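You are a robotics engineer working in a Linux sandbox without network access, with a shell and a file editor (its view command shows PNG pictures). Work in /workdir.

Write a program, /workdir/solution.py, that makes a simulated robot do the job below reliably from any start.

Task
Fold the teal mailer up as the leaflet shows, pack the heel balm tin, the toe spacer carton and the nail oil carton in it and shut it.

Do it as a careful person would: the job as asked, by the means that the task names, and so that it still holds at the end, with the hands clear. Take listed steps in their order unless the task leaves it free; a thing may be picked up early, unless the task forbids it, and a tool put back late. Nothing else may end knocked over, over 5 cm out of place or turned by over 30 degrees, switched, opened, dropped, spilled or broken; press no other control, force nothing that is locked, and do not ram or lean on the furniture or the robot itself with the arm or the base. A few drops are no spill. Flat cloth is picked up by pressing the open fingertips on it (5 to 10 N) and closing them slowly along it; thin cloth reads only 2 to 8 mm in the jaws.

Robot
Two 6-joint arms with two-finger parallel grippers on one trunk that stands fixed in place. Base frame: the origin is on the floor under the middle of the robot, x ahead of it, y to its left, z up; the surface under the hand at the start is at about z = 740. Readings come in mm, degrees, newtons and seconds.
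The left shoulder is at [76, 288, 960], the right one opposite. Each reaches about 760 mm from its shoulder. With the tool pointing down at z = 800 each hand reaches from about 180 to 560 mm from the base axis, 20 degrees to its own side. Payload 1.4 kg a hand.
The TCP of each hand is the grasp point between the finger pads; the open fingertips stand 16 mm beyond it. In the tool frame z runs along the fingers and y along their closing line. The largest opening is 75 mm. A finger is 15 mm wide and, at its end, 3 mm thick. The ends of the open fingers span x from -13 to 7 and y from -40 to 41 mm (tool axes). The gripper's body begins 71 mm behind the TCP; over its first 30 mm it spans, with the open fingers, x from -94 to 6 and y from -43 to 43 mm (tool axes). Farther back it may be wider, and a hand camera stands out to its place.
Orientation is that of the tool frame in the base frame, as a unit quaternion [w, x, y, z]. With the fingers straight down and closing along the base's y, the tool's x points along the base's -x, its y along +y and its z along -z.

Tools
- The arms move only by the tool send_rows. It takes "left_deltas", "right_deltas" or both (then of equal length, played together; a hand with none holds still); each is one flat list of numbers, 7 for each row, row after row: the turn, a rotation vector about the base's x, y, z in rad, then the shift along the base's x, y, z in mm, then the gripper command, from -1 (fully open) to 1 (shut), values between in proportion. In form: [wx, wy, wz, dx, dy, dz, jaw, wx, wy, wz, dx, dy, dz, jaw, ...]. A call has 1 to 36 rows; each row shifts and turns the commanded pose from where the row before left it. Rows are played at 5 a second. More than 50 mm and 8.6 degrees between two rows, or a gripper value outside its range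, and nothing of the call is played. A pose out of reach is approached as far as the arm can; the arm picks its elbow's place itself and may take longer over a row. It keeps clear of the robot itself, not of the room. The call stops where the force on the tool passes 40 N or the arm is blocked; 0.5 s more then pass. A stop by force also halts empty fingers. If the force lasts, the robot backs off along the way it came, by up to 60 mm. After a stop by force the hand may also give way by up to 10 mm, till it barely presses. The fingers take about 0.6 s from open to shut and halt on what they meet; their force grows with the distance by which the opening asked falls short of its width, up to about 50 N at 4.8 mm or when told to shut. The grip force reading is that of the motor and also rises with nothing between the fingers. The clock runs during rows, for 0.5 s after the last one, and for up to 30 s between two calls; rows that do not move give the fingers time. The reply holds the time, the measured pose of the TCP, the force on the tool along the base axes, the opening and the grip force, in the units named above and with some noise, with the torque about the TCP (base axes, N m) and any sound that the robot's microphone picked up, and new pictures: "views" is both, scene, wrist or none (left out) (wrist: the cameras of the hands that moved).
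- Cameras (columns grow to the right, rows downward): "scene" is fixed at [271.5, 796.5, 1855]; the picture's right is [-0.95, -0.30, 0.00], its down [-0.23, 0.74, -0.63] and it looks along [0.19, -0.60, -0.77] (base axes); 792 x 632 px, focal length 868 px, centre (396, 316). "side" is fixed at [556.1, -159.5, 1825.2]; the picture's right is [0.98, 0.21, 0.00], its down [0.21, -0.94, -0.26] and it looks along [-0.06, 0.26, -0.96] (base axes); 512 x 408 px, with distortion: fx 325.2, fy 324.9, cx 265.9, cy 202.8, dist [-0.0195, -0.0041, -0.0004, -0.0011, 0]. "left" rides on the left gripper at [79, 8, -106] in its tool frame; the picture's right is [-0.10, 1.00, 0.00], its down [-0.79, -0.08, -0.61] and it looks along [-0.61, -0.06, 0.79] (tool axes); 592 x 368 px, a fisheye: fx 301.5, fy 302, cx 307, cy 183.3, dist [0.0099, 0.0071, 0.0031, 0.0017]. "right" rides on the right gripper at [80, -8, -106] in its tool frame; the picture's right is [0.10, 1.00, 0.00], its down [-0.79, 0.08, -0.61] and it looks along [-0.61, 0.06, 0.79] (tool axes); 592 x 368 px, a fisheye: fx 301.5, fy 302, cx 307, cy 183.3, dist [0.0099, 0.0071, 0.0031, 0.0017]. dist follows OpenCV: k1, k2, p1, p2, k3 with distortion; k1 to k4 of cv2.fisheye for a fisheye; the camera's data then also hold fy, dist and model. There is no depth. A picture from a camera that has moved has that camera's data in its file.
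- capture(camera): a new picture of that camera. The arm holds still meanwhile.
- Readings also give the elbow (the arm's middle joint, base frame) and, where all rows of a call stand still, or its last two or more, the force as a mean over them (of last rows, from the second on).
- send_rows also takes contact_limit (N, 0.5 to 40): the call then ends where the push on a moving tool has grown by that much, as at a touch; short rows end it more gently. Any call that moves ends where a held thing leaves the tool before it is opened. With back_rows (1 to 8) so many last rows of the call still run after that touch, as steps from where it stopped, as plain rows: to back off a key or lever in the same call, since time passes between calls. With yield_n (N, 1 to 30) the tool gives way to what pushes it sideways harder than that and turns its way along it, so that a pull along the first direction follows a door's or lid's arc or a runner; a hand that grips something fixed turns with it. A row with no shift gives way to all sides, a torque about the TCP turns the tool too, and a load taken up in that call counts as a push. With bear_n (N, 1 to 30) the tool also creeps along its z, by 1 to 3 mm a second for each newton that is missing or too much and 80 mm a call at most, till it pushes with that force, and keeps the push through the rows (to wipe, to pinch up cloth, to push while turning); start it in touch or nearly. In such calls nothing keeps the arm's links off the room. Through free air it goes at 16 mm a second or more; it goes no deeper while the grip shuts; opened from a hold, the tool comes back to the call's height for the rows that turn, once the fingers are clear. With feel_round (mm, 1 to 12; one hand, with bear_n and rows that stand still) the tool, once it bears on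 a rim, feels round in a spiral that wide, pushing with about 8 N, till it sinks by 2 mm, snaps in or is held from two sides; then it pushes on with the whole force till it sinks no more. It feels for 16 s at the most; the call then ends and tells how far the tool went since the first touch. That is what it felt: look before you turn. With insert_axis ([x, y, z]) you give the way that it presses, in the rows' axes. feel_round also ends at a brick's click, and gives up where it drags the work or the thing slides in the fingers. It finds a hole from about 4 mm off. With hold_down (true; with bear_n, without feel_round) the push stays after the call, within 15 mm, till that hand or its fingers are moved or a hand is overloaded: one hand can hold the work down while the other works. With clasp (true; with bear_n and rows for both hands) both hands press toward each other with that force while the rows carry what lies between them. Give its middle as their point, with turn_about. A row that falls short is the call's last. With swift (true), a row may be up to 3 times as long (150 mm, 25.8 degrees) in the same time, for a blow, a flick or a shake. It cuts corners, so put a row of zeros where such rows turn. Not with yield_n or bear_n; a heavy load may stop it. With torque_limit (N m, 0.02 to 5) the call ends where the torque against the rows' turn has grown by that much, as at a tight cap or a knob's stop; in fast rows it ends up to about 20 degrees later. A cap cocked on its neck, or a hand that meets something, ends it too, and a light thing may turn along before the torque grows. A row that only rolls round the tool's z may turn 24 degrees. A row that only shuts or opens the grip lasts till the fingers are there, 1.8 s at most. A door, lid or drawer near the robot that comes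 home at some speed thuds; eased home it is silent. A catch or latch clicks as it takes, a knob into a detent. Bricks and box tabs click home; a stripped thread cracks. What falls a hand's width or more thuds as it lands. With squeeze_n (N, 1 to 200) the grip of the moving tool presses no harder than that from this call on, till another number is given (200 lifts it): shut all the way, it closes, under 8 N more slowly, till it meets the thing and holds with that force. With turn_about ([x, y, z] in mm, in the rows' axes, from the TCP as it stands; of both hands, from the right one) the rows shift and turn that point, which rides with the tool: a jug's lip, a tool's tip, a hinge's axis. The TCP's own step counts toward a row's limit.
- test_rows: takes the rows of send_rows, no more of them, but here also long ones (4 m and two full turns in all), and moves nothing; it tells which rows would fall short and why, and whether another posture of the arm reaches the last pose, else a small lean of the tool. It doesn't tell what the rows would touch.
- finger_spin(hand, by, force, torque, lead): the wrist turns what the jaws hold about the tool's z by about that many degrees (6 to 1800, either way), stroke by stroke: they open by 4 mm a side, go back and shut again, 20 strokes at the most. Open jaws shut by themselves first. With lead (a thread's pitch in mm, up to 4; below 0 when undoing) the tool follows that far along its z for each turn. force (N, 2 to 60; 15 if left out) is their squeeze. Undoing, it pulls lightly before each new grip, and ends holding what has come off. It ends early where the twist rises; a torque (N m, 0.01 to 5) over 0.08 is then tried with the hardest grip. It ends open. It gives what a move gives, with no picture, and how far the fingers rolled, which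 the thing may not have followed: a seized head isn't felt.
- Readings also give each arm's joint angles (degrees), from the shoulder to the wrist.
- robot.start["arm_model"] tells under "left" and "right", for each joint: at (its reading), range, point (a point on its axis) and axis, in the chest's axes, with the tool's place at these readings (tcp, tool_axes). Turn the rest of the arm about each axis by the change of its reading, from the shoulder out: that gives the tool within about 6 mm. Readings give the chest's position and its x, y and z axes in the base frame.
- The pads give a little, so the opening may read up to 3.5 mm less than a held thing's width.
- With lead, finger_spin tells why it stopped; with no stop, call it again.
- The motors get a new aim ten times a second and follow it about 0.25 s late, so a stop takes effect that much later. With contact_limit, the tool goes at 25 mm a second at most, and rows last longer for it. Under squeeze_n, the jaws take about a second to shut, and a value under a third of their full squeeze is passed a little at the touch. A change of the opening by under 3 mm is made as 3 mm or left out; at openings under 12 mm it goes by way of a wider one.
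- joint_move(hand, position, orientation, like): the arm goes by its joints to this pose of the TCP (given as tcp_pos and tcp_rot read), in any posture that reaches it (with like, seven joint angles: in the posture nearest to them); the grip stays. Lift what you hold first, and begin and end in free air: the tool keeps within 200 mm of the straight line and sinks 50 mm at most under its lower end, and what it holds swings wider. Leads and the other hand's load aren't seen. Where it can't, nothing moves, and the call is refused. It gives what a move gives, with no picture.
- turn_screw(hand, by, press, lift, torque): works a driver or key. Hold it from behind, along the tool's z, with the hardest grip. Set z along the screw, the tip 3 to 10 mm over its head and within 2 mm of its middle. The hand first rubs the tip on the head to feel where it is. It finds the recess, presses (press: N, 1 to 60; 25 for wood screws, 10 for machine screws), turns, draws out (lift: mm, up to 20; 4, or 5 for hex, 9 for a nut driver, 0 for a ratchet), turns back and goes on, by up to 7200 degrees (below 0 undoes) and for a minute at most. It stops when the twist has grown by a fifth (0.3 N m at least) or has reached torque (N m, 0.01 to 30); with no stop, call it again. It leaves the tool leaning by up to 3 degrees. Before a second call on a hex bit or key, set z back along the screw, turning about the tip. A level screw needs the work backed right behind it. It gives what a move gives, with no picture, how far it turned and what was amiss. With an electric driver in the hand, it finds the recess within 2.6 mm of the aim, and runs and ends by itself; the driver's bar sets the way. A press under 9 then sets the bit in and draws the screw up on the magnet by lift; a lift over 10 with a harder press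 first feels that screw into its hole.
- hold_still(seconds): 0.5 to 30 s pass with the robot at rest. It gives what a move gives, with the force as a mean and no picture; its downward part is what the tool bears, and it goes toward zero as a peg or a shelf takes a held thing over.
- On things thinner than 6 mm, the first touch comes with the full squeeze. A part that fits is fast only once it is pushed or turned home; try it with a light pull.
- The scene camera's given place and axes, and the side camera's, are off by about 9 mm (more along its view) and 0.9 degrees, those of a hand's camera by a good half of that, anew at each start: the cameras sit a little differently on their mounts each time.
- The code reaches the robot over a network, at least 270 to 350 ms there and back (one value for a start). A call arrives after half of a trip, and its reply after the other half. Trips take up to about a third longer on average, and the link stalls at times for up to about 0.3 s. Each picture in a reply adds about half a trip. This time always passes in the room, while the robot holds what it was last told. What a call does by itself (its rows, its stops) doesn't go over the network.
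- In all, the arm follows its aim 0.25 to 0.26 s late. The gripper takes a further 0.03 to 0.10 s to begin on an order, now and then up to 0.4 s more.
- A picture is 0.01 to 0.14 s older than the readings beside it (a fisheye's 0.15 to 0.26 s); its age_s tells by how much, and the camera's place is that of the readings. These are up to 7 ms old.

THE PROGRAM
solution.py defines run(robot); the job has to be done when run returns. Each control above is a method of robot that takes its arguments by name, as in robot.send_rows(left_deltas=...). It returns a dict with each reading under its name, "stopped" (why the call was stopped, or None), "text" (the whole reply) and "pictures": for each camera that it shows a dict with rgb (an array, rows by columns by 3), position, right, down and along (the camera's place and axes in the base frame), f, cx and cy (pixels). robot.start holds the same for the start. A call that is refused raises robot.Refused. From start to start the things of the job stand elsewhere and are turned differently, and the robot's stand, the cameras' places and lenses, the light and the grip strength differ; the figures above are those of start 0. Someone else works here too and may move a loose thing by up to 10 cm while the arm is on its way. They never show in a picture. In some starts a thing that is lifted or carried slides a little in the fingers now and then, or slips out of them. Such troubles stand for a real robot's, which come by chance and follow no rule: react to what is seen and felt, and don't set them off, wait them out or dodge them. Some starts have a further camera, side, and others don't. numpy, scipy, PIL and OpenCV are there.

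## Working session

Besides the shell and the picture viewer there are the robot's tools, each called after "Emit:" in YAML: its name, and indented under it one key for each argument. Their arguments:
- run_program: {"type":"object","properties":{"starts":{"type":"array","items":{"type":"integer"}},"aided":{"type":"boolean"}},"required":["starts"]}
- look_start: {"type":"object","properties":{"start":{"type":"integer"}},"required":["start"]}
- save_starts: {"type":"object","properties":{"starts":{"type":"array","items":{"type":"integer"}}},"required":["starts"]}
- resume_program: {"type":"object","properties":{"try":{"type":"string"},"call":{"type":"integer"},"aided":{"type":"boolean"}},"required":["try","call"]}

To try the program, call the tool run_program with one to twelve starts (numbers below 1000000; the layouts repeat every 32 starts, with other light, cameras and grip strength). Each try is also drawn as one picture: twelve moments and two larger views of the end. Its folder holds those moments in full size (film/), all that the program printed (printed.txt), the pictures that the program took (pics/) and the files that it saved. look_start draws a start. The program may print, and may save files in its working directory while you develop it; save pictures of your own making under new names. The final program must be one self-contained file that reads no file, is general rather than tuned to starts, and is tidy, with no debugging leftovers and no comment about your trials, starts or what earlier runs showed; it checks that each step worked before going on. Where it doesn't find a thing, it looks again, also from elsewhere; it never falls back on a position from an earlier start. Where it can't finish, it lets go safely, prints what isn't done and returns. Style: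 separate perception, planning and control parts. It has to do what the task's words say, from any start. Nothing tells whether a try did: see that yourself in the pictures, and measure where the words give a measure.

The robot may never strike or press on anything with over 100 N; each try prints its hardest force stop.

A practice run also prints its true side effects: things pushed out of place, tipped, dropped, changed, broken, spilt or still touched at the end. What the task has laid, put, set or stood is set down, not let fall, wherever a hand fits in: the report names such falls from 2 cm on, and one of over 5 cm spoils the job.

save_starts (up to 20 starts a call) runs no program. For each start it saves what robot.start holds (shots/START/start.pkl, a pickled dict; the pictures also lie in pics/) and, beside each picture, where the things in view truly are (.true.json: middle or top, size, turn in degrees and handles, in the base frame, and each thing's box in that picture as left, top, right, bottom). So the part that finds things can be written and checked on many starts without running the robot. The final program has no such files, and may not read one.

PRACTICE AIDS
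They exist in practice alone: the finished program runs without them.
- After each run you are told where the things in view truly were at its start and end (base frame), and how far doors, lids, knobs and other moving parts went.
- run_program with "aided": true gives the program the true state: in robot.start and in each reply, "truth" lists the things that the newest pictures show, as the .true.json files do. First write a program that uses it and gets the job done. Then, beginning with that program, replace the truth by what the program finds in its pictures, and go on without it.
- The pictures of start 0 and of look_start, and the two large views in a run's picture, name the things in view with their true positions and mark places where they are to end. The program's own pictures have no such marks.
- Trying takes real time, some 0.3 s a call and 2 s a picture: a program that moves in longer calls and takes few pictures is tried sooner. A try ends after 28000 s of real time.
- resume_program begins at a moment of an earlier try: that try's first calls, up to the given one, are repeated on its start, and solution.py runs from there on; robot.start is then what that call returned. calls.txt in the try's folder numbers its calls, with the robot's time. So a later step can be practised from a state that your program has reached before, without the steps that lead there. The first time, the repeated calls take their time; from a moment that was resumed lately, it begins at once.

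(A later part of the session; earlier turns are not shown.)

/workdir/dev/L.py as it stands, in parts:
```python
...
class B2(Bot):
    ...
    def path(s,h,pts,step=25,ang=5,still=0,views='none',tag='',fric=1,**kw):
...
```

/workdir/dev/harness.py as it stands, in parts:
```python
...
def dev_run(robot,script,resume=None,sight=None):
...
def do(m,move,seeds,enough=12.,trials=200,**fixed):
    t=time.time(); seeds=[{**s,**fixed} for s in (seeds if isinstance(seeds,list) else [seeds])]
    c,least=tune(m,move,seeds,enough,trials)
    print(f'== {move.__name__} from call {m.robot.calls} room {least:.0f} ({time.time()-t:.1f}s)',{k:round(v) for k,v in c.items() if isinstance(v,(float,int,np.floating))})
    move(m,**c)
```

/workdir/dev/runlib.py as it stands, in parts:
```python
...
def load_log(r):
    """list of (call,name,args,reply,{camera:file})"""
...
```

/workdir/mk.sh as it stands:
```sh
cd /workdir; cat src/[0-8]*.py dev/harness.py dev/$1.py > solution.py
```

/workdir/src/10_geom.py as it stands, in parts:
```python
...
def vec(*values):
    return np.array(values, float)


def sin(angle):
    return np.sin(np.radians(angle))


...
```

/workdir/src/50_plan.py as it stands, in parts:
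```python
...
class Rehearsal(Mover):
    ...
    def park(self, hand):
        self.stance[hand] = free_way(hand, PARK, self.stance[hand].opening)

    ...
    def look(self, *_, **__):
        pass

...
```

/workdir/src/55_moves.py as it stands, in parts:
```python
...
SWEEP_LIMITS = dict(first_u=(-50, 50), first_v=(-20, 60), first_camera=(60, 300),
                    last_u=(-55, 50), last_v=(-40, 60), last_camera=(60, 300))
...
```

View /workdir/start0/pics/000_scene.png

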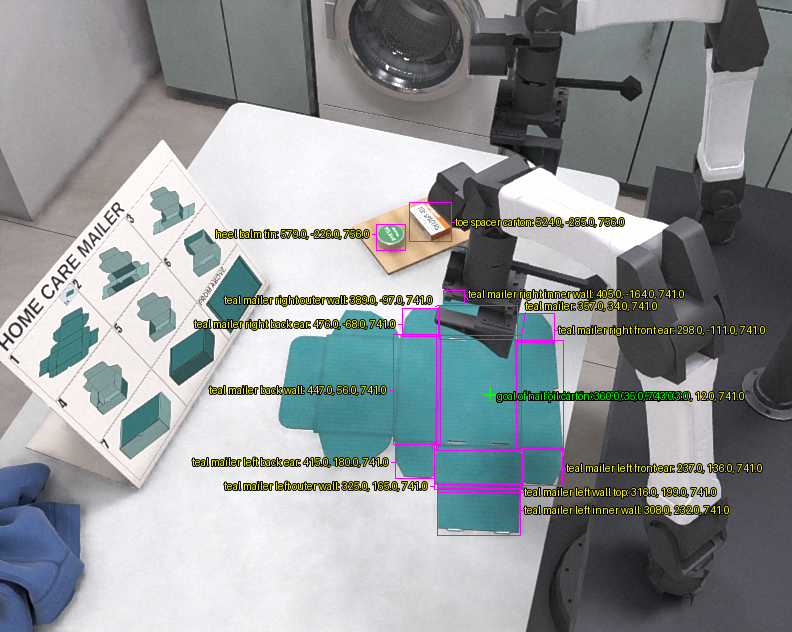

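```bash
cd /workdir && ls runs && ls runs/023* && cat runs/023*/printed.txt && cat dev/pic.py dev/runlib.py dev/fake.py dev/lay.py dev/cam.py dev/model0.py; ls v | head -50
```

```text
003_start0
004_start0
005_start0
006_start0
007_start0
008_start0
009_start0
010_start0
011_start0
012_start0
013_start0
014_start0
015_start0
016_start0
017_start0
018_start0
019_start0
020_start0
021_start0
022_start0
023_start0
024_start0
calls.txt
film
film.png
log.pkl
marks.pkl
pics
printed.txt
solution.py
50 travel l at [221.5  93.4 222.3] short [-0.3 -1.4 -2.4] F [ 1.3 -1.6  1. ] w 24.0
== pin_for_lid from call 50 room 11 (0.0s) {'u': -15, 'v': 35, 'lean_u': -14, 'lean_v': 12, 'camera': 94}
51 travel r at [-21.   40.1  41.5] short [-1.7 -1.1 -1.5] F [-0.9  0.8  1. ] w 0.0
   [53] look: place [382.  141.2  92.1] was [382.  141.2  92.1] fr=78 LFE=-7 RFE=-7 tilt 0
54 move r at [-15.   35.    2.8] short [ 0.6 -5.8  1.7] F [-3.   2.3 25.2] w 0.0
== lift_lid from call 54 room 9 (0.2s) {'lean': -3, 'azimuth': 180}
55 travel l at [244. 110.  30.] short [-1.  -0.6  0.2] F [ 0.1 -1.   1.4] w 45.1
   [57] look: place [382.  141.2  92.1] was [382.  141.2  92.1] fr=78 LFE=-7 RFE=-7 tilt 0
58 move l at [230. 110.   1.] short [-1.6 -0.2  0.7] F [ 8.5  0.6 -0.2] w 45.8
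59 move l at [221.3 110.   54.8] short [-3.3  0.1 -0.2] F [-0.4  0.2  0.4] w 45.1
60 move l at [235.4 107.8  94.8] short [-2.5  1.5 -2.2] F [-0.6  1.7 -1.4] w 45.1
   [62] look: place [382.  141.2  92.1] was [382.  141.2  92.1] fr=78 ba=17 LFE=-7 RFE=-7 tilt 0
== raise_back_wall from call 62 room 11 (0.0s) {'lean': 16, 'along': 50}
63 travel l at [325.4  50.   47.4] short [-3.6  0.8 -0.3] F [-0.2 -0.2  0.7] w 0.0
   [65] look: place [382.  141.2  92.1] was [382.  141.2  92.1] fr=78 ba=17 LFE=-7 RFE=-7 tilt 0
66 move l at [270.4  50.   43.4] short [ 3.  -1.5  0.4] F [ 4.  -2.9 -1.4] w 0.0
67 move l at [ 34.9  50.  101.4] short [-7.5  2.1  2.5] F [5.4 1.1 2.7] w 0.0
68 move l at [116.8  50.  160.6] short [-0.   0.2  3.5] F [-1.3  0.9  1. ] w 0.0
69 move l at [238.   50.  138.3] short [ 0.3 -0.8  0.9] F [-3.3  0.3 -0.6] w 0.0
70 move r at [-36.6  53.5  98.2] short [-1.4 -1.6  1.7] F [ 3.3 -3.3 -0.2] w 0.0
   [72] look: place [382.  141.2  92.1] was [382.  141.2  92.1] fr=78 ba=43 LFE=-7 RFE=-7 tilt 0
== set_back_wall from call 72 room 8 (1.8s) {'lean': 10, 'along': 51, 'stop_lean_u': -48, 'stop_lean_v': 12, 'stop_camera': 76, 'angle': 160}
73 travel r at [-87.5  50.6  42.9] short [-0.9  0.5  1.2] F [ 0.9 -0.4  0.6] w 0.0
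   [75] look: place [382.  141.2  92.1] was [382.  141.2  92.1] fr=78 ba=43 LFE=-7 RFE=-7 tilt 0
76 move r at [-67.5  50.6  22.9] short [-2.6 -0.9 -0.4] F [-0.8  0.5  0.7] w 0.0
     [78] true [382.  141.2  92.1] fr=78 ba=43 LFE=-7 RFE=-7 tilt 0
79 travel l at [258.7  50.6 114.6] short [-0.1  0.5  1.5] F [-2.9  1.9  1.3] w 0.0
   [81] look: place [382.  141.2  92.1] was [382.  141.2  92.1] fr=78 ba=43 LFE=-7 RFE=-7 tilt 0
82 move l at [203.7  50.6 110.6] short [ 1.2 -0.8 -0.4] F [ 3.6 -2.6 -2.3] w 0.0
     [84] true [382.  141.2  92.1] fr=78 ba=43 LFE=-7 RFE=-7 tilt 0
85 move l at [11.5 50.6 48.2] short [ 1.6 -5.9  0.9] F [4.  2.9 2.8] w 0.0
     [87] true [383.  136.4  92.5] fr=84 ba=134 LFE=-7 RFE=-7 tilt 0
88 move r at [-127.5   50.6   37.9] short [ 1.  -1.7  1.9] F [ 1.5 -2.  -2.1] w 0.0
     [90] true [383.  134.7  92.7] fr=78 ba=134 LFE=-7 tilt 0
91 travel r at [-496.1  120.2  222.3] short [ 0.5 -1.6  1.2] F [ 0.5  1.5 -1.2] w 0.0
92 move l at [ 7.  50.6 22.6] short [  5.1  -5.8 -18.4] F [ 3.   2.6 22.4] w 0.0
     [94] true [383.2 133.4  93.1] fr=78 ba=143 LFE=-7 LBE=-12 tilt 0
95 move l at [ 7.  50.6 22.6] short [  8.9  -6.  -13.8] F [ 3.6  2.5 19.5] w 0.0
     [97] true [383.2 133.4  93.1] fr=78 ba=148 LFE=-7 LBE=-27 tilt 0
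98 move l at [ 7.  50.6 22.6] short [ 10.5  -6.2 -11.6] F [ 3.2  0.7 16.9] w 0.0
     [100] true [383.2 133.4  93.1] fr=78 ba=151 LFE=-7 LBE=-37 RBE=-37 tilt 0
101 move l at [ 7.  50.6 22.6] short [12.1 -6.1 -8.8] F [ 2.9  0.4 15.8] w 0.0
     [103] true [383.2 133.4  93.1] fr=75 ba=156 LFE=-7 LBE=-54 RBE=-54 tilt 0
104 move l at [43.7 50.6 72.7] short [ 2.3 -2.  -1.4] F [-1.3 -2.4 -1.1] w 0.0
     [106] true [383.9 122.7  95.5] fr=73 ba=91 LFE=-7 LBE=-26 RBE=-26 tilt 0
107 move l at [128.7  50.6 102.6] short [-0.1 -0.7 -0.8] F [-3.2  2.   0.4] w 0.0
     [109] true [383.8 122.8  95.6] fr=73 ba=91 LBE=-26 RBE=-26 tilt 0
110 travel l at [221.5  93.3 222.3] short [ 1.2 -1.7  0.6] F [ 0.5  0.7 -0.7] w 0.0
   [112] look: place [384.  123.2  96. ] was [382.  141.2  92.1] ba=91 LFE=-7 LBE=-26 RBE=-26 tilt 0
calls 112 time 162.6
# pic.py RUN cols scale crop(x0,y0,x1,y1 or -) calls...
import sys; sys.path.insert(0,'/workdir/dev')
from runlib import *
log=load_log(sys.argv[1]); cols,sc=int(sys.argv[2]),float(sys.argv[3]); crop=None if sys.argv[4]=='-' else [int(x) for x in sys.argv[4].split(',')]
ims=[]
for c in sys.argv[5:]:
    e=next(e for e in log if e[0]>=int(c) and e[4])
    for cam,f in e[4].items():
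        im=cv2.imread(f)
        if crop and cam=='scene': im=im[crop[1]:crop[3],crop[0]:crop[2]]
        k=sc if cam=='scene' or not crop else (crop[3]-crop[1])*sc/im.shape[0]
        im=cv2.resize(im,None,fx=k,fy=k,interpolation=cv2.INTER_AREA if k<1 else cv2.INTER_CUBIC); cv2.putText(im,str(e[0]),(3,14),0,.5,(0,0,255),1); ims.append(im)
rows=[ims[i:i+cols] for i in range(0,len(ims),cols)]
rows=[np.hstack([cv2.copyMakeBorder(i,0,max(j.shape[0] for j in r)-i.shape[0],0,2,0) for i in r]) for r in rows]
W=max(r.shape[1] for r in rows); cv2.imwrite('/workdir/v/a.png',np.vstack([cv2.copyMakeBorder(r,0,2,0,W-r.shape[1],0) for r in rows]))
import pickle,glob,json,cv2,numpy as np,os
def rundir(r): return sorted(glob.glob(f'/workdir/runs/{int(r):03d}_*'))[0]
def load_log(r):
    """list of (call,name,args,reply,{camera:file})"""
    d=rundir(r); log=pickle.load(open(d+'/log.pkl','rb')); out=[]
    files=sorted(glob.glob(d+'/pics/*.png')); first=os.path.basename(files[0])[:3]
    need=sum(len(e[4]) for e in log); files=files[len(files)-need:] if need else []
    for c,name,k,rep,cams in log:
        pics={}
        for cam in cams:
            f=next(f for f in files if f.endswith(cam+'.png')); files.remove(f); pics[cam]=f
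        out.append((c,name,k,rep,pics))
    return out
def picture(f):
    P=json.load(open(f[:-4]+'.json')); P['rgb']=cv2.imread(f)[...,::-1].copy(); return P
"""dry run: python3 dev/fake.py START"""
import sys,pickle,os,numpy as np
from scipy.spatial.transform import Rotation as Ro
G={'__name__':'sol'}; exec(compile(open('/workdir/solution.py').read(),'solution.py','exec'),G)
class Fake:
    class Refused(Exception): pass
    def __init__(s,start):
        s.start=start; s.t=0; s.n=0; s.m=None
    def rep(s):
        r=dict(time_s=s.t,stopped=None,text='',pictures={},truth=[])
        for h in G['SIDE']:
            p,R=s.m.commanded[h]; q=Ro.from_matrix(R).as_quat()
            r.update({h+'_tcp_pos':list(p),h+'_tcp_rot':[q[3],*q[:3]],h+'_force':[0,0,0],h+'_width':s.m.stance[h].opening})
        return r
    def send_rows(s,left_deltas=None,right_deltas=None,**k):
        for d in (left_deltas,right_deltas):
            if d is not None:
                d=np.reshape(d,(-1,7)); assert 1<=len(d)<=36 and np.linalg.norm(d[:,:3],axis=1).max()<np.radians(8.6) and np.linalg.norm(d[:,3:6],axis=1).max()<50; n=len(d)
        s.t+=.2*n+.85; return s.rep()
    def capture(s,camera): s.t+=.6; return s.rep()
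    def hold_still(s,seconds): s.t+=seconds; return s.rep()
f=Fake(pickle.load(open(f'/workdir/shots/{sys.argv[1]}/start.pkl','rb')))
init=G['DevHands'].__init__
def _init(self,*a): init(self,*a); f.m=self; self.verbose=len(sys.argv)>2
G['DevHands'].__init__=_init; G['DevHands'].check_grip=lambda *a,**k:None; G['DRY']=True
os.chdir('/tmp'); G['run'](f)
import json,numpy as np
EDGE=[214,238,162,222,298,214,258,218,258,258,162,190,254,254,218,218,210,306,366,250,162,262,366,290,266,266,254,254,198,198,210,214]
def layout(n):
    o={}
    for c in ('scene','side','left','right'):
        t=json.load(open(f'/workdir/shots/{n}/pics/000_{c}.true.json'))
        t=t if isinstance(t,list) else t['things']
        for x in t: o.setdefault(x['name'],x)
    return o
class Cam:
    def __init__(s,P):
        s.rgb=P['rgb']; s.pos=np.array(P['position'],float)
        U,_,V=np.linalg.svd(np.c_[P['right'],P['down'],P['along']]); s.R=U@V
        s.f=np.array([P['f'],P.get('fy',P['f'])]); s.c=np.array([P['cx'],P['cy']]); s.model=P.get('model'); s.k=np.array(P.get('dist',np.zeros(5)))
    def pix(s,X):
        if s.model=='fisheye':
            r=np.hypot(X[...,0],X[...,1])+1e-9; t=np.arctan2(r,X[...,2]); t2=t*t; k=s.k
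            n=X[...,:2]*(t*(1+t2*(k[0]+t2*(k[1]+t2*(k[2]+t2*k[3]))))/r)[...,None]
        else:
            n=X[...,:2]/X[...,2:]
            if s.model:
                k=s.k; x,y=n[...,0],n[...,1]; r2=x*x+y*y; g=1+r2*(k[0]+r2*(k[1]+r2*k[4]))
                n=np.stack([x*g+2*k[2]*x*y+k[3]*(r2+2*x*x),y*g+k[2]*(r2+2*y*y)+2*k[3]*x*y],-1)
        return n*s.f+s.c-0.5
    def proj(s,X): return s.pix((np.asarray(X,float)-s.pos)@s.R)
    def rect(s,o,ex,ey,xr,yr,k):
        a,b=np.meshgrid(np.arange(xr[0],xr[1],1/k),np.arange(yr[0],yr[1],1/k))
        uv=s.proj(np.array(o)+a[...,None]*np.array(ex)+b[...,None]*np.array(ey)).astype(np.float32)
        return cv2.remap(s.rgb,uv[...,0],uv[...,1],cv2.INTER_CUBIC)
def grid(im,xr,yr,k,st=10,lab=20):
    im=im.copy();ov=im.copy()
    for x in range(int(np.ceil(xr[0]/st))*st,xr[1],st):
        X=int((x-xr[0])*k); cv2.line(ov,(X,0),(X,im.shape[0]),(255,255,0),1)
        if x%lab==0: cv2.putText(im,str(x),(X+1,12),0,0.38,(255,0,0),1);cv2.putText(ov,str(x),(X+1,12),0,0.38,(255,0,0),1)
    for y in range(int(np.ceil(yr[0]/st))*st,yr[1],st):
        Y=int((y-yr[0])*k); cv2.line(ov,(0,Y),(im.shape[1],Y),(255,255,0),1)
        if y%lab==0: cv2.putText(im,str(y),(1,Y-1),0,0.38,(255,0,0),1);cv2.putText(ov,str(y),(1,Y-1),0,0.38,(255,0,0),1)
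    return cv2.addWeighted(im,0.75,ov,0.25,0)
def wr(n,im): cv2.imwrite(n,im[...,::-1])
T=2.8
def mirror(poly): return [(u,-v) for u,v in poly[::-1]]
def build():
    P={}
    def add(n,par,pt,ax,poly): P[n]=dict(name=n,parent=par,pt=np.array([*pt,0.]),ax=np.array([*ax,0.]),poly=np.array([(u,v,0.) for u,v in poly]))
    add('base',None,(0,0),(0,1),[(-61.5,-103),(61.5,-103),(61.5,103),(-61.5,103)])
    notch=[(-124.7+10*np.sin(a),10*np.cos(a)) for a in np.linspace(0,np.pi,7)]
    add('front','base',(-61.5,0),(0,1),[(-124.7,-99.8),(-61.5,-99.8),(-61.5,99.8),(-124.7,99.8)]+notch)
    add('back','base',(61.5,0),(0,-1),[(61.5,-99.8),(124.7,-99.8),(124.7,99.8),(61.5,99.8)])
    add('lid','back',(124.7,0),(0,-1),[(124.7,-91.8),(244,-91.8),(244,91.8),(124.7,91.8)])
    arc=[(283+18*np.cos(a),69.5+18*np.sin(a)) for a in np.linspace(0,np.pi/2,4)]
    add('tuck','lid',(244,0),(0,-1),[(244,-87.5)]+mirror(arc)+arc+[(244,87.5)])
    ear=[(64.5,99.8),(122.7,99.8),(120.5,134),(106.5,158),(68,158),(64.5,154)]
    for s,sd in ((1,'L'),(-1,'R')):
        m=(lambda p:p) if s>0 else mirror
        add('fe'+sd,'front',(0,s*99.8),(s,0),m([(-u,v) for u,v in ear[::-1]]))
        add('be'+sd,'back',(0,s*99.8),(s,0),m(ear))
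        add('out'+sd,'base',(0,s*103),(s,0),m([(-62.5,103),(62.5,103),(62.5,166.4),(-62.5,166.4)]))
        add('top'+sd,'out'+sd,(0,s*166.4),(s,0),m([(-58.5,166.4),(58.5,166.4),(58.5,173.1),(-58.5,173.1)]))
        add('in'+sd,'top'+sd,(0,s*173.1),(s,0),m([(-58.5,173.1),(58.5,173.1),(55.5,234.7),(-55.5,234.7)]))
        add('wing'+sd,'lid',(0,s*91.8),(s,0),m([(128,91.8),(236,91.8),(218,146.5),(178,146.5),(158,134),(140,119),(130,104)]))
    return P
PAN=build()
def inside(poly,pts):
    x,y=pts[...,0],pts[...,1]; r=np.zeros(x.shape,bool)
    for a,b in zip(poly,np.roll(poly,-1,0)):
        if a[1]!=b[1]: r^=((a[1]>y)!=(b[1]>y))&(x<a[0]+(y-a[1])*(b[0]-a[0])/(b[1]-a[1]))
    return r
def flat_outline(step=6):
    pts=[];nrm=[];tag=[]
    for n,p in PAN.items():
        for k,(a,b) in enumerate(zip(p['poly'],np.roll(p['poly'],-1,0))):
            d=b-a;l=np.linalg.norm(d);m=max(1,int(l/step));nn=np.array([d[1],-d[0],0])/l
            for t in (np.arange(m)+.5)/m:
                x=a+t*d
                if not any(inside(q['poly'],np.array([x+nn*1,x+nn*7])).any() for q in PAN.values()): pts.append(x);nrm.append(nn);tag.append((n,k))
    return np.array(pts),np.array(nrm),tag
OUT,OUTN,OUTT=flat_outline()
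def teal(rgb):
    f=cv2.GaussianBlur(rgb.astype(np.float32),(0,0),0.7)
    return (np.minimum(f[...,1],f[...,2]*1.1)-f[...,0])/(f[...,1]+10)
def samp(im,uv): return cv2.remap(im,uv[...,0].astype(np.float32),uv[...,1].astype(np.float32),cv2.INTER_LINEAR,borderValue=np.nan)
def fit_flat(c,R,p,ranges=(25,15,8,4,3,3)):
    """R,p: mailer frame in camera's world. refine by 6 dof"""
    red=c.rgb[...,0].astype(np.float32); te=teal(c.rgb)
    for w in ranges:
        cp=(c.pos-p)@R
        X=OUT.copy(); X[:,2]=np.where(((cp-OUT)*OUTN).sum(1)>0,-T/2,T/2)
        W=X@R.T+p; uv=c.proj(W); tg=c.proj(W+np.cross([0,0,1],OUTN)@R.T)-uv; n=np.c_[tg[:,1],-tg[:,0]]; n/=np.linalg.norm(n,axis=1)[:,None]
        n*=np.sign(((c.proj(W+OUTN@R.T)-uv)*n).sum(1))[:,None]
        s=np.arange(-w-4,w+4.1,.5); g=uv[:,None]+s[None,:,None]*n[:,None]
        r=samp(red,g); t=samp(te,g)
        ok=(t[:,:-16]>.25)&(t[:,16:]<.12)&(r[:,16:]>r[:,:-16]+40)
        sc=np.nan_to_num((r[:,10:-6]-r[:,6:-10])*ok)*np.exp(-.5*(s[8:-8]/w)**2)
        j=sc.argmax(1); good=sc.max(1)>12; I=np.arange(len(j))
        seg=np.nan_to_num(r[I[:,None],j[:,None]+8+np.arange(-5,6)]); d=np.maximum(np.diff(seg,axis=1),0)**2
        off=s[j+8]+.5*(d*np.arange(-4.5,5)).sum(1)/(d.sum(1)+1e-6)
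        tgt=uv+off[:,None]*n
        for it in range(3):
            def res(x): return ((c.proj(X[good]@(rv(x[:3]/100)@R).T+p+x[3:])-tgt[good])*n[good]).sum(1)
            r0=res(np.zeros(6)); J=np.array([res(e*.01)-r0 for e in np.eye(6)]).T/.01
            wt=1/(1+(r0/max(.6,w/5))**2)
            x=-np.linalg.solve(J.T@(J*wt[:,None])+1e-2*np.eye(6),J.T@(wt*r0)); R=rv(x[:3]/100)@R; p=p+x[3:]
    mm=r0/np.abs(((c.proj(X[good]@R.T+p+OUTN[good]@R.T)-c.proj(X[good]@R.T+p))*n[good]).sum(1))
    return R,p,good,r0,mm
a.png
b.png
f.png
lay.png
leaf0.png
m.png
plate.pkl
scenes0.png
scenes1.png
scenes2.png
scenes3.png
top0.png
top1.png
```

View /workdir/v/leaf0.png

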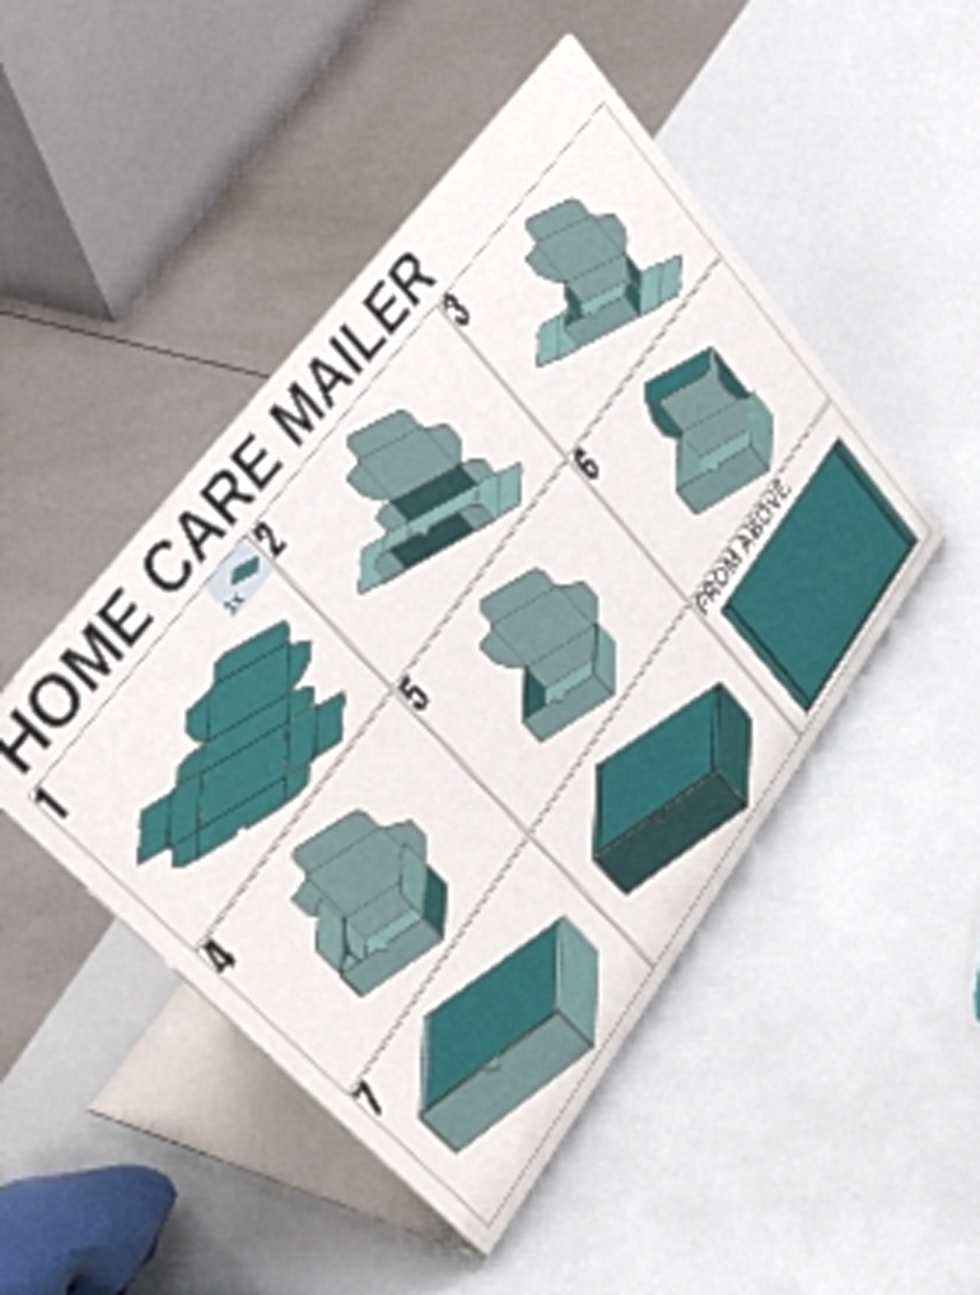

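```bash
cd /workdir && cat > dev/t1.py <<'EOF'
def route(a,b,bulge=0,n=6):
    a,b=vec(*a),vec(*b); return [a+(b-a)*s+vec(0,bulge*np.sin(np.pi*s),0) for s in np.arange(1,n+1)/n]
def script(m):
    m.verbose=True; m.snap=('scene',)
    do(m,set_back_wall,dict(lean=10,along=51,stop_lean_u=-48,stop_lean_v=12,stop_camera=76),enough=7,angle=145)
    m.snap=()
    m.park('left'); m.look('left')
    do(m,hold,dict(lean=10,along=61,tilt=11),enough=10,hand='left',camera=1,route=route(m.box.place,(360,60,0),20))
    m.look('left')
def run(robot): dev_run(robot,script,('023',72))
EOF
sh mk.sh t1 && python3 dev/fake.py 0
```

```text
== set_back_wall from call 72 room 8 (0.0s) {'lean': 10, 'along': 51, 'stop_lean_u': -48, 'stop_lean_v': 12, 'stop_camera': 76, 'angle': 145}
73 travel r at [-87.5  51.   42.9] short [ 3.  -2.7  4.9] F [0. 0. 0.] w 0.0
76 move r at [-67.5  51.   22.9] short [-5.1  1.1 -1.7] F [0. 0. 0.] w 0.0
     [77] true None  tilt None
78 travel l at [258.7  51.  114.6] short [-1.7 -1.6  2.7] F [0. 0. 0.] w 0.0
81 move l at [203.7  51.  110.6] short [ 2.8  0.9 -3.3] F [0. 0. 0.] w 0.0
     [82] true None  tilt None
83 move l at [12.3 51.  49.1] short [11.3 -2.1  2. ] F [0. 0. 0.] w 0.0
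     [84] true None  tilt None
85 move r at [-127.5   51.    37.9] short [ 1.3  0.9 -5.1] F [0. 0. 0.] w 0.0
     [86] true None  tilt None
87 travel r at [-496.1  120.2  222.3] short [ 3.4  0.3 -6.1] F [0. 0. 0.] w 0.0
88 move l at [ 9.5 51.  39.5] short [  8.1 -11.2   7.4] F [0. 0. 0.] w 0.0
     [89] true None  tilt None
90 move l at [43.7 51.  72.7] short [ 3.1 -0.9 -4.1] F [0. 0. 0.] w 0.0
     [91] true None  tilt None
92 move l at [143.9  51.   98.2] short [-2.1  0.1  1.3] F [0. 0. 0.] w 0.0
     [93] true None  tilt None
94 travel l at [221.5  93.3 222.3] short [ 0.7  0.5 -4.7] F [0. 0. 0.] w 0.0
== hold from call 96 room 26 (0.0s) {'lean': -5, 'along': 61, 'tilt': 11, 'camera': 1}
97 travel l at [-91.1  61.   77.9] short [ 1.4 -0.   6.1] F [0. 0. 0.] w 29.55409250074776
100 move l at [-69.4  61.   27.8] short [ 1.3 -2.8  4.3] F [0. 0. 0.] w 6.554092500747761
101 move l at [-68.1  61.   28.1] short [-2.1 -3.4  7.4] F [0. 0. 0.] w 2.8
102 move l at [-63.4  61.   28.5] short [ 6.9 -0.6  4.6] F [0. 0. 0.] w 2.8
calls 104 time 49.750000000000014
```

Emit:
resume_program:
  try: "023_start0"
  call: 72
  aided: true

```text
start 0: the program ran to its end; ended at 170 s after 32 calls; force stops 0; side effects: parcel front is still touched; picture: runs/025_start0/film.png
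truly, at the start (base frame, mm): teal mailer middle [357.0, 34.0, 741.0], turned -76.0 degrees; heel balm tin middle [579.0, -226.0, 756.0], turned 132.0 degrees; teal mailer inside top [360.0, 35.0, 743.0], turned -76.0 degrees; toe spacer carton middle [524.0, -285.0, 756.0], turned 137.0 degrees; nail oil carton middle [473.0, -340.0, 757.0], turned 142.0 degrees; teal mailer front wall middle [266.0, 12.0, 741.0], turned to 0.0 degrees (shut 90.0, open 0.0); teal mailer left outer wall middle [325.0, 165.0, 741.0], turned to 0.0 degrees (shut 90.0, open 0.0); teal mailer left front ear middle [237.0, 136.0, 741.0], turned to -0.0 degrees (shut 90.0, open 0.0); teal mailer back wall middle [447.0, 56.0, 741.0], turned to -0.0 degrees (shut 90.0, open 0.0); teal mailer left wall top middle [316.0, 199.0, 741.0], turned to 0.0 degrees (shut 90.0, open 0.0); teal mailer left back ear middle [415.0, 180.0, 741.0], turned to 0.0 degrees (shut 90.0, open 0.0); teal mailer left inner wall middle [308.0, 232.0, 741.0], turned to 0.0 degrees (shut 90.0, open 0.0); teal mailer right outer wall middle [389.0, -97.0, 741.0], turned to 0.0 degrees (shut 90.0, open 0.0); teal mailer right front ear middle [298.0, -111.0, 741.0], turned to -0.0 degrees (shut 90.0, open 0.0); teal mailer right inner wall middle [405.0, -164.0, 741.0], turned to 0.0 degrees (shut 90.0, open 0.0); teal mailer right back ear middle [476.0, -68.0, 741.0], turned to 0.0 degrees (shut 90.0, open 0.0)
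truly, at the end (base frame, mm): teal mailer middle [363.0, 64.0, 741.0], turned -87.0 degrees; heel balm tin middle [579.0, -226.0, 756.0], turned 132.0 degrees; teal mailer inside top [367.0, 64.0, 743.0], turned -87.0 degrees; toe spacer carton middle [524.0, -285.0, 756.0], turned 137.0 degrees; nail oil carton middle [473.0, -340.0, 757.0], turned 142.0 degrees; teal mailer front wall middle [298.0, 61.0, 773.0], turned to 84.1 degrees (shut 90.0, open 0.0); teal mailer left front ear middle [290.0, 188.0, 771.0], turned to -6.6 degrees (shut 90.0, open 0.0); teal mailer left outer wall middle [357.0, 199.0, 742.0], turned to 0.0 degrees (shut 90.0, open 0.0); teal mailer left wall top middle [355.0, 234.0, 742.0], turned to 0.0 degrees (shut 90.0, open 0.0); teal mailer back wall middle [438.0, 67.0, 770.0], turned to 64.8 degrees (shut 90.0, open 0.0); teal mailer left back ear middle [432.0, 195.0, 769.0], turned to -0.8 degrees (shut 90.0, open 0.0); teal mailer left inner wall middle [354.0, 268.0, 742.0], turned to 0.0 degrees (shut 90.0, open 0.0); teal mailer right front ear middle [301.0, -66.0, 771.0], turned to -6.6 degrees (shut 90.0, open 0.0); teal mailer lid middle [478.0, 69.0, 852.0], turned to -1.1 degrees (shut 90.0, open 0.0); teal mailer left lid wing middle [473.0, 185.0, 853.0], turned to 0.6 degrees (shut 90.0, open 0.0); teal mailer right outer wall middle [369.0, -71.0, 742.0], turned to 0.0 degrees (shut 90.0, open 0.0)
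truly, parts that move: teal mailer front wall turns from 90 (shut) to 0 (open) degrees: 0 at the start, 0 to 85.5 on the way, 84.1 at the end; teal mailer left outer wall turns from 90 (shut) to 0 (open) degrees: 0 at the start, 0 to 0.5 on the way, 0 at the end; teal mailer left front ear turns from 90 (shut) to 0 (open) degrees: -0 at the start, -6.6 to -0 on the way, -6.6 at the end; teal mailer back wall turns from 90 (shut) to 0 (open) degrees: -0 at the start, -0 to 138.2 on the way, 64.8 at the end; teal mailer left wall top turns from 90 (shut) to 0 (open) degrees: 0 at the start, 0 to 0 on the way, 0 at the end; teal mailer left back ear turns from 90 (shut) to 0 (open) degrees: 0 at the start, -3.8 to 0.1 on the way, -0.8 at the end; teal mailer left inner wall turns from 90 (shut) to 0 (open) degrees: 0 at the start, 0 to 0 on the way, 0 at the end; teal mailer right outer wall turns from 90 (shut) to 0 (open) degrees: 0 at the start, 0 to 0.4 on the way, 0 at the end
== set_back_wall from call 72 room 8 (0.0s) {'lean': 10, 'along': 51, 'stop_lean_u': -48, 'stop_lean_v': 12, 'stop_camera': 76, 'angle': 145}
73 travel r at [-87.5  51.   42.9] short [-0.7  0.   1.9] F [ 1.  -0.3  1.3] w 0.0
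   [75] look: place [382.  141.2  92.1] was [382.  141.2  92.1] fr=78 ba=43 LFE=-7 RFE=-7 tilt 0
76 move r at [-67.5  51.   22.9] short [-4.1  0.2 -2.5] F [-1.3  0.4  2.3] w 0.0
     [77] true [382.  141.2  92.1] fr=78 ba=43 LFE=-7 RFE=-7 tilt 0
78 travel l at [258.7  51.  114.6] short [-1.   1.2  1.2] F [-2.9  1.3 -0.6] w 0.0
   [80] look: place [382.  141.3  91.9] was [382.  141.2  92.1] fr=78 ba=43 LFE=-7 RFE=-7 tilt 0
81 move l at [204.   51.  110.3] short [ 1.6 -1.3  0.3] F [ 2.4 -1.5 -0.6] w 0.0
     [82] true [382.  141.3  91.9] fr=78 ba=43 LFE=-7 RFE=-7 tilt 0
83 move l at [12.3 51.  49.1] short [ 1.5 -8.   1.7] F [3.2 3.1 2.1] w 0.0
     [84] true [381.  137.6  93. ] fr=86 ba=134 LFE=-7 tilt 0
85 move r at [-127.5   51.    37.9] short [ 0.5 -1.9  1. ] F [ 1.2 -2.5 -2.7] w 0.0
     [86] true [381.2 136.   93.3] fr=78 ba=133 LFE=-7 tilt 0
87 travel r at [-496.9  117.7  222.3] short [0.2 0.5 1.3] F [ 0.   0.  -1.5] w 0.0
88 move l at [ 9.5 51.  39.5] short [ 5.8 -7.4 -4.5] F [ 1.5 -0.8  7.8] w 0.0
     [89] true [381.9 134.4  93.6] fr=78 ba=138 LFE=-7 LBE=-4 tilt 0
90 move l at [43.7 51.  72.7] short [ 2.  -4.  -0.9] F [-0.5 -1.7 -1.2] w 0.0
     [91] true [384.6 117.9  97.1] fr=77 ba=85 LFE=-7 tilt 0
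92 move l at [143.9  51.   98.2] short [ 0.6 -2.7 -0.8] F [-0.5 -0.2 -0.9] w 0.0
     [93] true [384.6 118.   97.2] fr=77 ba=76 tilt 0
94 travel l at [220.9  94.4 222.3] short [ 1.5 -2.4 -0.1] F [ 1.3 -0.  -2. ] w 0.0
   [96] look: place [384.6 117.8  97. ] was [382.  141.3  91.9] ba=76 LFE=-7 tilt 0
== hold from call 96 room 26 (0.0s) {'lean': -5, 'along': 61, 'tilt': 11, 'camera': 1}
97 travel l at [-91.1  61.   77.9] short [ 1.3 -1.7  1.2] F [ 3.8  2.8 -0.4] w 29.9
   [99] look: place [384.6 118.   97.2] was [384.6 117.8  97. ] fr=77 ba=76 LFE=-7 RFE=-7 tilt 0
100 move l at [-69.8  61.   27.7] short [ 0.5 -1.7 -1. ] F [1.9 1.8 2.1] w 2.2
101 move l at [-68.1  61.   28.1] short [-0.3 -0.5 -1.5] F [-3.9 -2.8  4.7] w 2.2
102 move l at [-63.4  61.   28.5] short [-0.1  1.1  0.1] F [ 1.9 -2.5  6. ] w 2.2
   [104] look: place [363.2  64.    2.8] was [360.  60.   0.] fr=84 ba=65 LFE=-7 tilt 0
calls 104 time 168.7
```

```bash
cd /workdir && cat > dev/t1.py <<'EOF'
def route(a,b,bulge=0,n=6):
    a,b=vec(*a),vec(*b); return [a+(b-a)*s+vec(0,bulge*np.sin(np.pi*s),0) for s in np.arange(1,n+1)/n]
def ear(*v): return dict(zip(SWEEP_LIMITS,v))
def script(m):
    m.verbose=True; m.snap=('scene',)
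    do(m,fold_ear,[ear(1,49,64,-7,26,168)],enough=10,side=-1,wall='front',angle=162)
    do(m,fold_ear,[ear(-50,47,206,-12,39,90),ear(-44,19,244,-33,26,133)],enough=10,side=-1,wall='back',angle=162)
    m.park('right'); m.look('right')
def run(robot): dev_run(robot,script,('025',104))
EOF
sh mk.sh t1 && python3 dev/fake.py 0
```

```text
== fold_ear from call 104 room 11 (0.2s) {'first_u': 3, 'first_v': 60, 'first_camera': 62, 'last_u': -7, 'last_v': 46, 'last_camera': 187, 'side': -1, 'angle': 162}
105 travel r at [ -85.5 -176.9   54.9] short [ 4.3 -2.4  2.3] F [0. 0. 0.] w 0.0
108 move r at [-50.  -58.2  36.3] short [ 9.7 -3.5 -3.2] F [0. 0. 0.] w 0.0
     [109] true None  tilt None
110 move r at [ -25.9 -155.1   65. ] short [-7.  -0.4 -8.5] F [0. 0. 0.] w 0.0
     [111] true None  tilt None
== fold_ear from call 111 room 17 (0.0s) {'first_u': -50, 'first_v': 47, 'first_camera': 206, 'last_u': -12, 'last_v': 39, 'last_camera': 90, 'side': -1, 'angle': 162}
112 travel r at [  61.9 -168.7   40.3] short [-0.6  3.   2.1] F [0. 0. 0.] w 0.0
115 move r at [ 68.3 -58.2  37.5] short [-5.9 -3.8 -2.7] F [0. 0. 0.] w 0.0
     [116] true None  tilt None
117 move r at [  16.6 -147.7   74.2] short [-0.4  0.9 -4.8] F [0. 0. 0.] w 0.0
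     [118] true None  tilt None
119 travel r at [-103.2 -418.6  222.3] short [-0.5  2.8 -6.8] F [0. 0. 0.] w 0.0
calls 121 time 38.750000000000014
```

Emit:
resume_program:
  try: "025_start0"
  call: 104
  aided: true

```text
start 0: the program ran to its end; ended at 198 s after 11 calls; force stops 0; side effects: parcel front is still touched; picture: runs/026_start0/film.png
truly, at the start (base frame, mm): teal mailer middle [357.0, 34.0, 741.0], turned -76.0 degrees; heel balm tin middle [579.0, -226.0, 756.0], turned 132.0 degrees; teal mailer inside top [360.0, 35.0, 743.0], turned -76.0 degrees; toe spacer carton middle [524.0, -285.0, 756.0], turned 137.0 degrees; nail oil carton middle [473.0, -340.0, 757.0], turned 142.0 degrees; teal mailer front wall middle [266.0, 12.0, 741.0], turned to 0.0 degrees (shut 90.0, open 0.0); teal mailer left outer wall middle [325.0, 165.0, 741.0], turned to 0.0 degrees (shut 90.0, open 0.0); teal mailer left front ear middle [237.0, 136.0, 741.0], turned to -0.0 degrees (shut 90.0, open 0.0); teal mailer back wall middle [447.0, 56.0, 741.0], turned to -0.0 degrees (shut 90.0, open 0.0); teal mailer left wall top middle [316.0, 199.0, 741.0], turned to 0.0 degrees (shut 90.0, open 0.0); teal mailer left back ear middle [415.0, 180.0, 741.0], turned to 0.0 degrees (shut 90.0, open 0.0); teal mailer left inner wall middle [308.0, 232.0, 741.0], turned to 0.0 degrees (shut 90.0, open 0.0); teal mailer right outer wall middle [389.0, -97.0, 741.0], turned to 0.0 degrees (shut 90.0, open 0.0); teal mailer right front ear middle [298.0, -111.0, 741.0], turned to -0.0 degrees (shut 90.0, open 0.0); teal mailer right inner wall middle [405.0, -164.0, 741.0], turned to 0.0 degrees (shut 90.0, open 0.0); teal mailer right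 back ear middle [476.0, -68.0, 741.0], turned to 0.0 degrees (shut 90.0, open 0.0)
truly, at the end (base frame, mm): teal mailer middle [364.0, 65.0, 741.0], turned -87.0 degrees; heel balm tin middle [579.0, -226.0, 756.0], turned 132.0 degrees; teal mailer inside top [368.0, 65.0, 743.0], turned -87.0 degrees; toe spacer carton middle [524.0, -285.0, 756.0], turned 137.0 degrees; nail oil carton middle [473.0, -340.0, 757.0], turned 142.0 degrees; teal mailer front wall middle [299.0, 62.0, 773.0], turned to 83.7 degrees (shut 90.0, open 0.0); teal mailer right back ear middle [450.0, -58.0, 766.0], turned to -1.5 degrees (shut 90.0, open 0.0); teal mailer left front ear middle [290.0, 189.0, 771.0], turned to -6.6 degrees (shut 90.0, open 0.0); teal mailer right front ear middle [332.0, -35.0, 775.0], turned to 92.3 degrees (shut 90.0, open 0.0); teal mailer right outer wall middle [371.0, -70.0, 742.0], turned to 0.0 degrees (shut 90.0, open 0.0); teal mailer back wall middle [444.0, 69.0, 767.0], turned to 55.0 degrees (shut 90.0, open 0.0); teal mailer right lid wing middle [504.0, -43.0, 842.0], turned to 0.1 degrees (shut 90.0, open 0.0); teal mailer right wall top middle [373.0, -104.0, 742.0], turned to -0.0 degrees (shut 90.0, open 0.0); teal mailer left outer wall middle [357.0, 200.0, 742.0], turned to 0.1 degrees (shut 90.0, open 0.0); teal mailer lid middle [497.0, 72.0, 842.0], turned to -1.1 degrees (shut 90.0, open 0.0); teal mailer right inner wall middle [375.0, -139.0, 742.0], turned to 0.0 degrees (shut 90.0, open 0.0)
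truly, parts that move: teal mailer front wall turns from 90 (shut) to 0 (open) degrees: 0 at the start, 0 to 85.5 on the way, 83.7 at the end; teal mailer left outer wall turns from 90 (shut) to 0 (open) degrees: 0 at the start, 0 to 0.5 on the way, 0.1 at the end; teal mailer left front ear turns from 90 (shut) to 0 (open) degrees: -0 at the start, -6.6 to -0 on the way, -6.6 at the end; teal mailer back wall turns from 90 (shut) to 0 (open) degrees: -0 at the start, -0 to 138.2 on the way, 55 at the end; teal mailer left wall top turns from 90 (shut) to 0 (open) degrees: 0 at the start, 0 to 0 on the way, 0 at the end; teal mailer left back ear turns from 90 (shut) to 0 (open) degrees: 0 at the start, -3.8 to 0.1 on the way, -0.8 at the end; teal mailer left inner wall turns from 90 (shut) to 0 (open) degrees: 0 at the start, 0 to 0 on the way, 0 at the end; teal mailer right outer wall turns from 90 (shut) to 0 (open) degrees: 0 at the start, 0 to 0 on the way, 0 at the end
== fold_ear from call 104 room 11 (0.2s) {'first_u': 3, 'first_v': 60, 'first_camera': 62, 'last_u': -7, 'last_v': 46, 'last_camera': 187, 'side': -1, 'angle': 162}
105 travel r at [ -85.5 -176.9   54.9] short [ 0.7 -0.5  0.8] F [ 0.7 -1.3  1.3] w 0.0
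   [107] look: place [362.6  63.8   2.5] was [363.2  64.    2.8] fr=84 ba=65 LFE=-7 RFE=-7 tilt 0
108 move r at [-50.  -58.2  36.2] short [ 7.9 -3.1  1.5] F [ 2.4 -1.8  0. ] w 0.0
     [109] true [362.8  63.6   2.2] fr=84 ba=65 LFE=-7 RFE=172 tilt 0
110 move r at [ -25.8 -155.1   65. ] short [-3.1 -0.6 -1.5] F [ 1.   0.8 -2.4] w 0.0
     [111] true [362.4  63.6   2. ] fr=84 ba=65 LFE=-7 RFE=92 tilt 0
== fold_ear from call 111 room 17 (0.0s) {'first_u': -50, 'first_v': 47, 'first_camera': 206, 'last_u': -12, 'last_v': 39, 'last_camera': 90, 'side': -1, 'angle': 162}
112 travel r at [  61.9 -168.7   40.3] short [1.6 0.4 0.8] F [ 0.7 -0.5  2.3] w 0.0
   [114] look: place [362.4  63.6   2. ] was [362.6  63.8   2.5] fr=84 ba=65 LFE=-7 RFE=92 tilt 0
115 move r at [ 51.  -69.4  49. ] short [0. 0. 0.] F [-2.1 -1.5  0.7] w 0.0
*(pushing(a) for a in np.linspace(start, angle, 9)[1:]), still=1)
           ^^^^^^^^^^^^^^^^^^^^^^^^^^^^^^^^^^^^^^^^^^^^^^^^^^^^^^^^^^^^^^^^^
  File "solution.py", line 1160, in move
    try: super().move(hand,*ways,**k)
         ~~~~~~~~~~~~^^^^^^^^^^^^^^^^
  File "solution.py", line 1044, in move
    self.send(hand, rows + [[0.] * 6 + [jaw]] * still, **({'squeeze_n': squeeze} if squeeze else {}))
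    ~~~~~~~~~^^^^^^^^^^^^^^^^^^^^^^^^^^^^^^^^^^^^^^^^^^^^^^^^^^^^^^^^^^^^^^^^^^^^^^^^^^^^^^^^^^^^^^^^
  File "solution.py", line 1034, in send
    raise Trouble(f"the {hand} arm was stopped: {self.reading['stopped'] or 'out of reach'}")
<run_path>.Trouble: the right arm was stopped: out of reach

calls 115 time 198.3
```

```bash
cd /workdir && python3 - <<'EOF'
import sys; sys.path.insert(0,'dev')
from runlib import *
log=load_log(26)
print(log[-1][3]['text'][:900])
import numpy as np
np.set_printoptions(precision=1,suppress=True,linewidth=200)
d=np.reshape(log[-1][2]['right_deltas'],(-1,7)); d[:,:3]*=57.3; print(d)
EOF
python3 dev/pic.py 26 2 1.3 330,150,720,520 106 113 && cp v/a.png v/b.png
```

```text
time_s: 198.3
left_tcp_pos: [297.6, 114.5, 783.4]
left_tcp_rot: [-0.017, 0.708, 0.703, 0.058]
left_force: [1.8, -0.7, 4.6]
left_moment: [-0.16, -0.11, 0.28]
left_width: 2.2
left_grasp_force: 50.3
left_joint angles: [47.3, 30.2, 0.0, 116.1, 35.9, 96.6, -43.0]
left_elbow: [163.9, 188.0, 1188.1]
right_tcp_pos: [404.6, -15.8, 806.1]
right_tcp_rot: [0.336, -0.496, 0.764, 0.238]
right_force: [-2.0, -1.6, 0.7]
right_moment: [0.01, -0.05, -0.03]
right_width: 0.0
right_grasp_force: 34.3
right_joint angles: [32.1, 28.9, 0.0, 122.8, -14.3, 63.7, -23.5]
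right_elbow: [185.0, -222.0, 1191.0]
right hand out of reach, approached as far as the arm can: row 25 (row 25: the arm would meet the other arm; short by 5.0 mm and 4.0 degrees)
right joints allow a turn about the tool's z of: [120.0, 0.0]
chest position: [-0.1, 0.1, 960.0]
chest axes: [[1.0, 0.0, 0.0001], [0.0, 1.0, 0.0], [-0.0001, 0.0, 1.0]]
[[  0.   -0.3   0.6  12.   13.9  -4.4   1. ]
 [ -0.    0.    0.    9.5   9.5  -5.5   1. ]
 [ -0.    0.    0.    9.5   9.5  -5.5   1. ]
 [  0.2  -1.   -0.4  -7.3  -3.5  11.    1. ]
 [  0.    0.   -0.4  -6.9  -3.4   3.2   1. ]
 [ -3.8  -1.5   3.4 -11.7   4.2  -0.2   1. ]
 [ -3.1  -1.5   2.8  -9.6   2.6   2.1   1. ]
 [ -3.   -1.5   2.8  -9.7   2.6   2.    1. ]
 [ -3.1  -2.1   2.6  -3.6   3.1   2.2   1. ]
 [ -3.   -2.3   2.6  -2.4   3.5   3.    1. ]
 [ -2.9  -2.5   2.6  -0.8   4.2   4.1   1. ]
 [ -2.8  -2.5   2.8  -0.1   5.2   3.5   1. ]
 [ -2.8  -2.2   2.8  -1.8   4.7   2.4   1. ]
 [ -2.8  -2.2   2.8  -1.8   4.8   2.4   1. ]
 [ -2.6  -2.3   3.   -2.4   5.1  -0.7   1. ]
 [ -2.6  -2.3   3.   -2.2   4.6  -0.9   1. ]
 [ -2.6  -2.3   3.   -1.9   4.1  -1.    1. ]
 [ -2.4  -2.2   3.1   2.3   4.7   0.9   1. ]
 [ -2.4  -2.2   3.1   2.3   4.7   0.7   1. ]
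 [ -2.6  -1.9   3.2   1.7   4.4  -1.3   1. ]
 [ -2.4  -1.2   3.6   0.4   4.1  -6.7   1. ]
 [ -2.1  -2.1   3.4   3.2   4.7  -0.4   1. ]
 [ -2.3  -2.2   3.2   3.7   4.1  -0.7   1. ]
 [ -1.4  -1.7   4.1   2.5   4.7  -1.4   1. ]
 [ -1.9  -2.    3.6   3.9   3.3  -2.    1. ]
 [ -1.9  -2.    3.6   3.9   3.2  -2.1   1. ]
 [ -1.5  -1.9   3.8   5.7   4.1  -0.5   1. ]
 [ -1.6  -1.9   3.8   5.2   4.3  -0.7   1. ]
 [ -1.6  -1.8   3.8   4.6   4.4  -0.8   1. ]
 [  0.    0.    0.    0.    0.    0.    1. ]]
```

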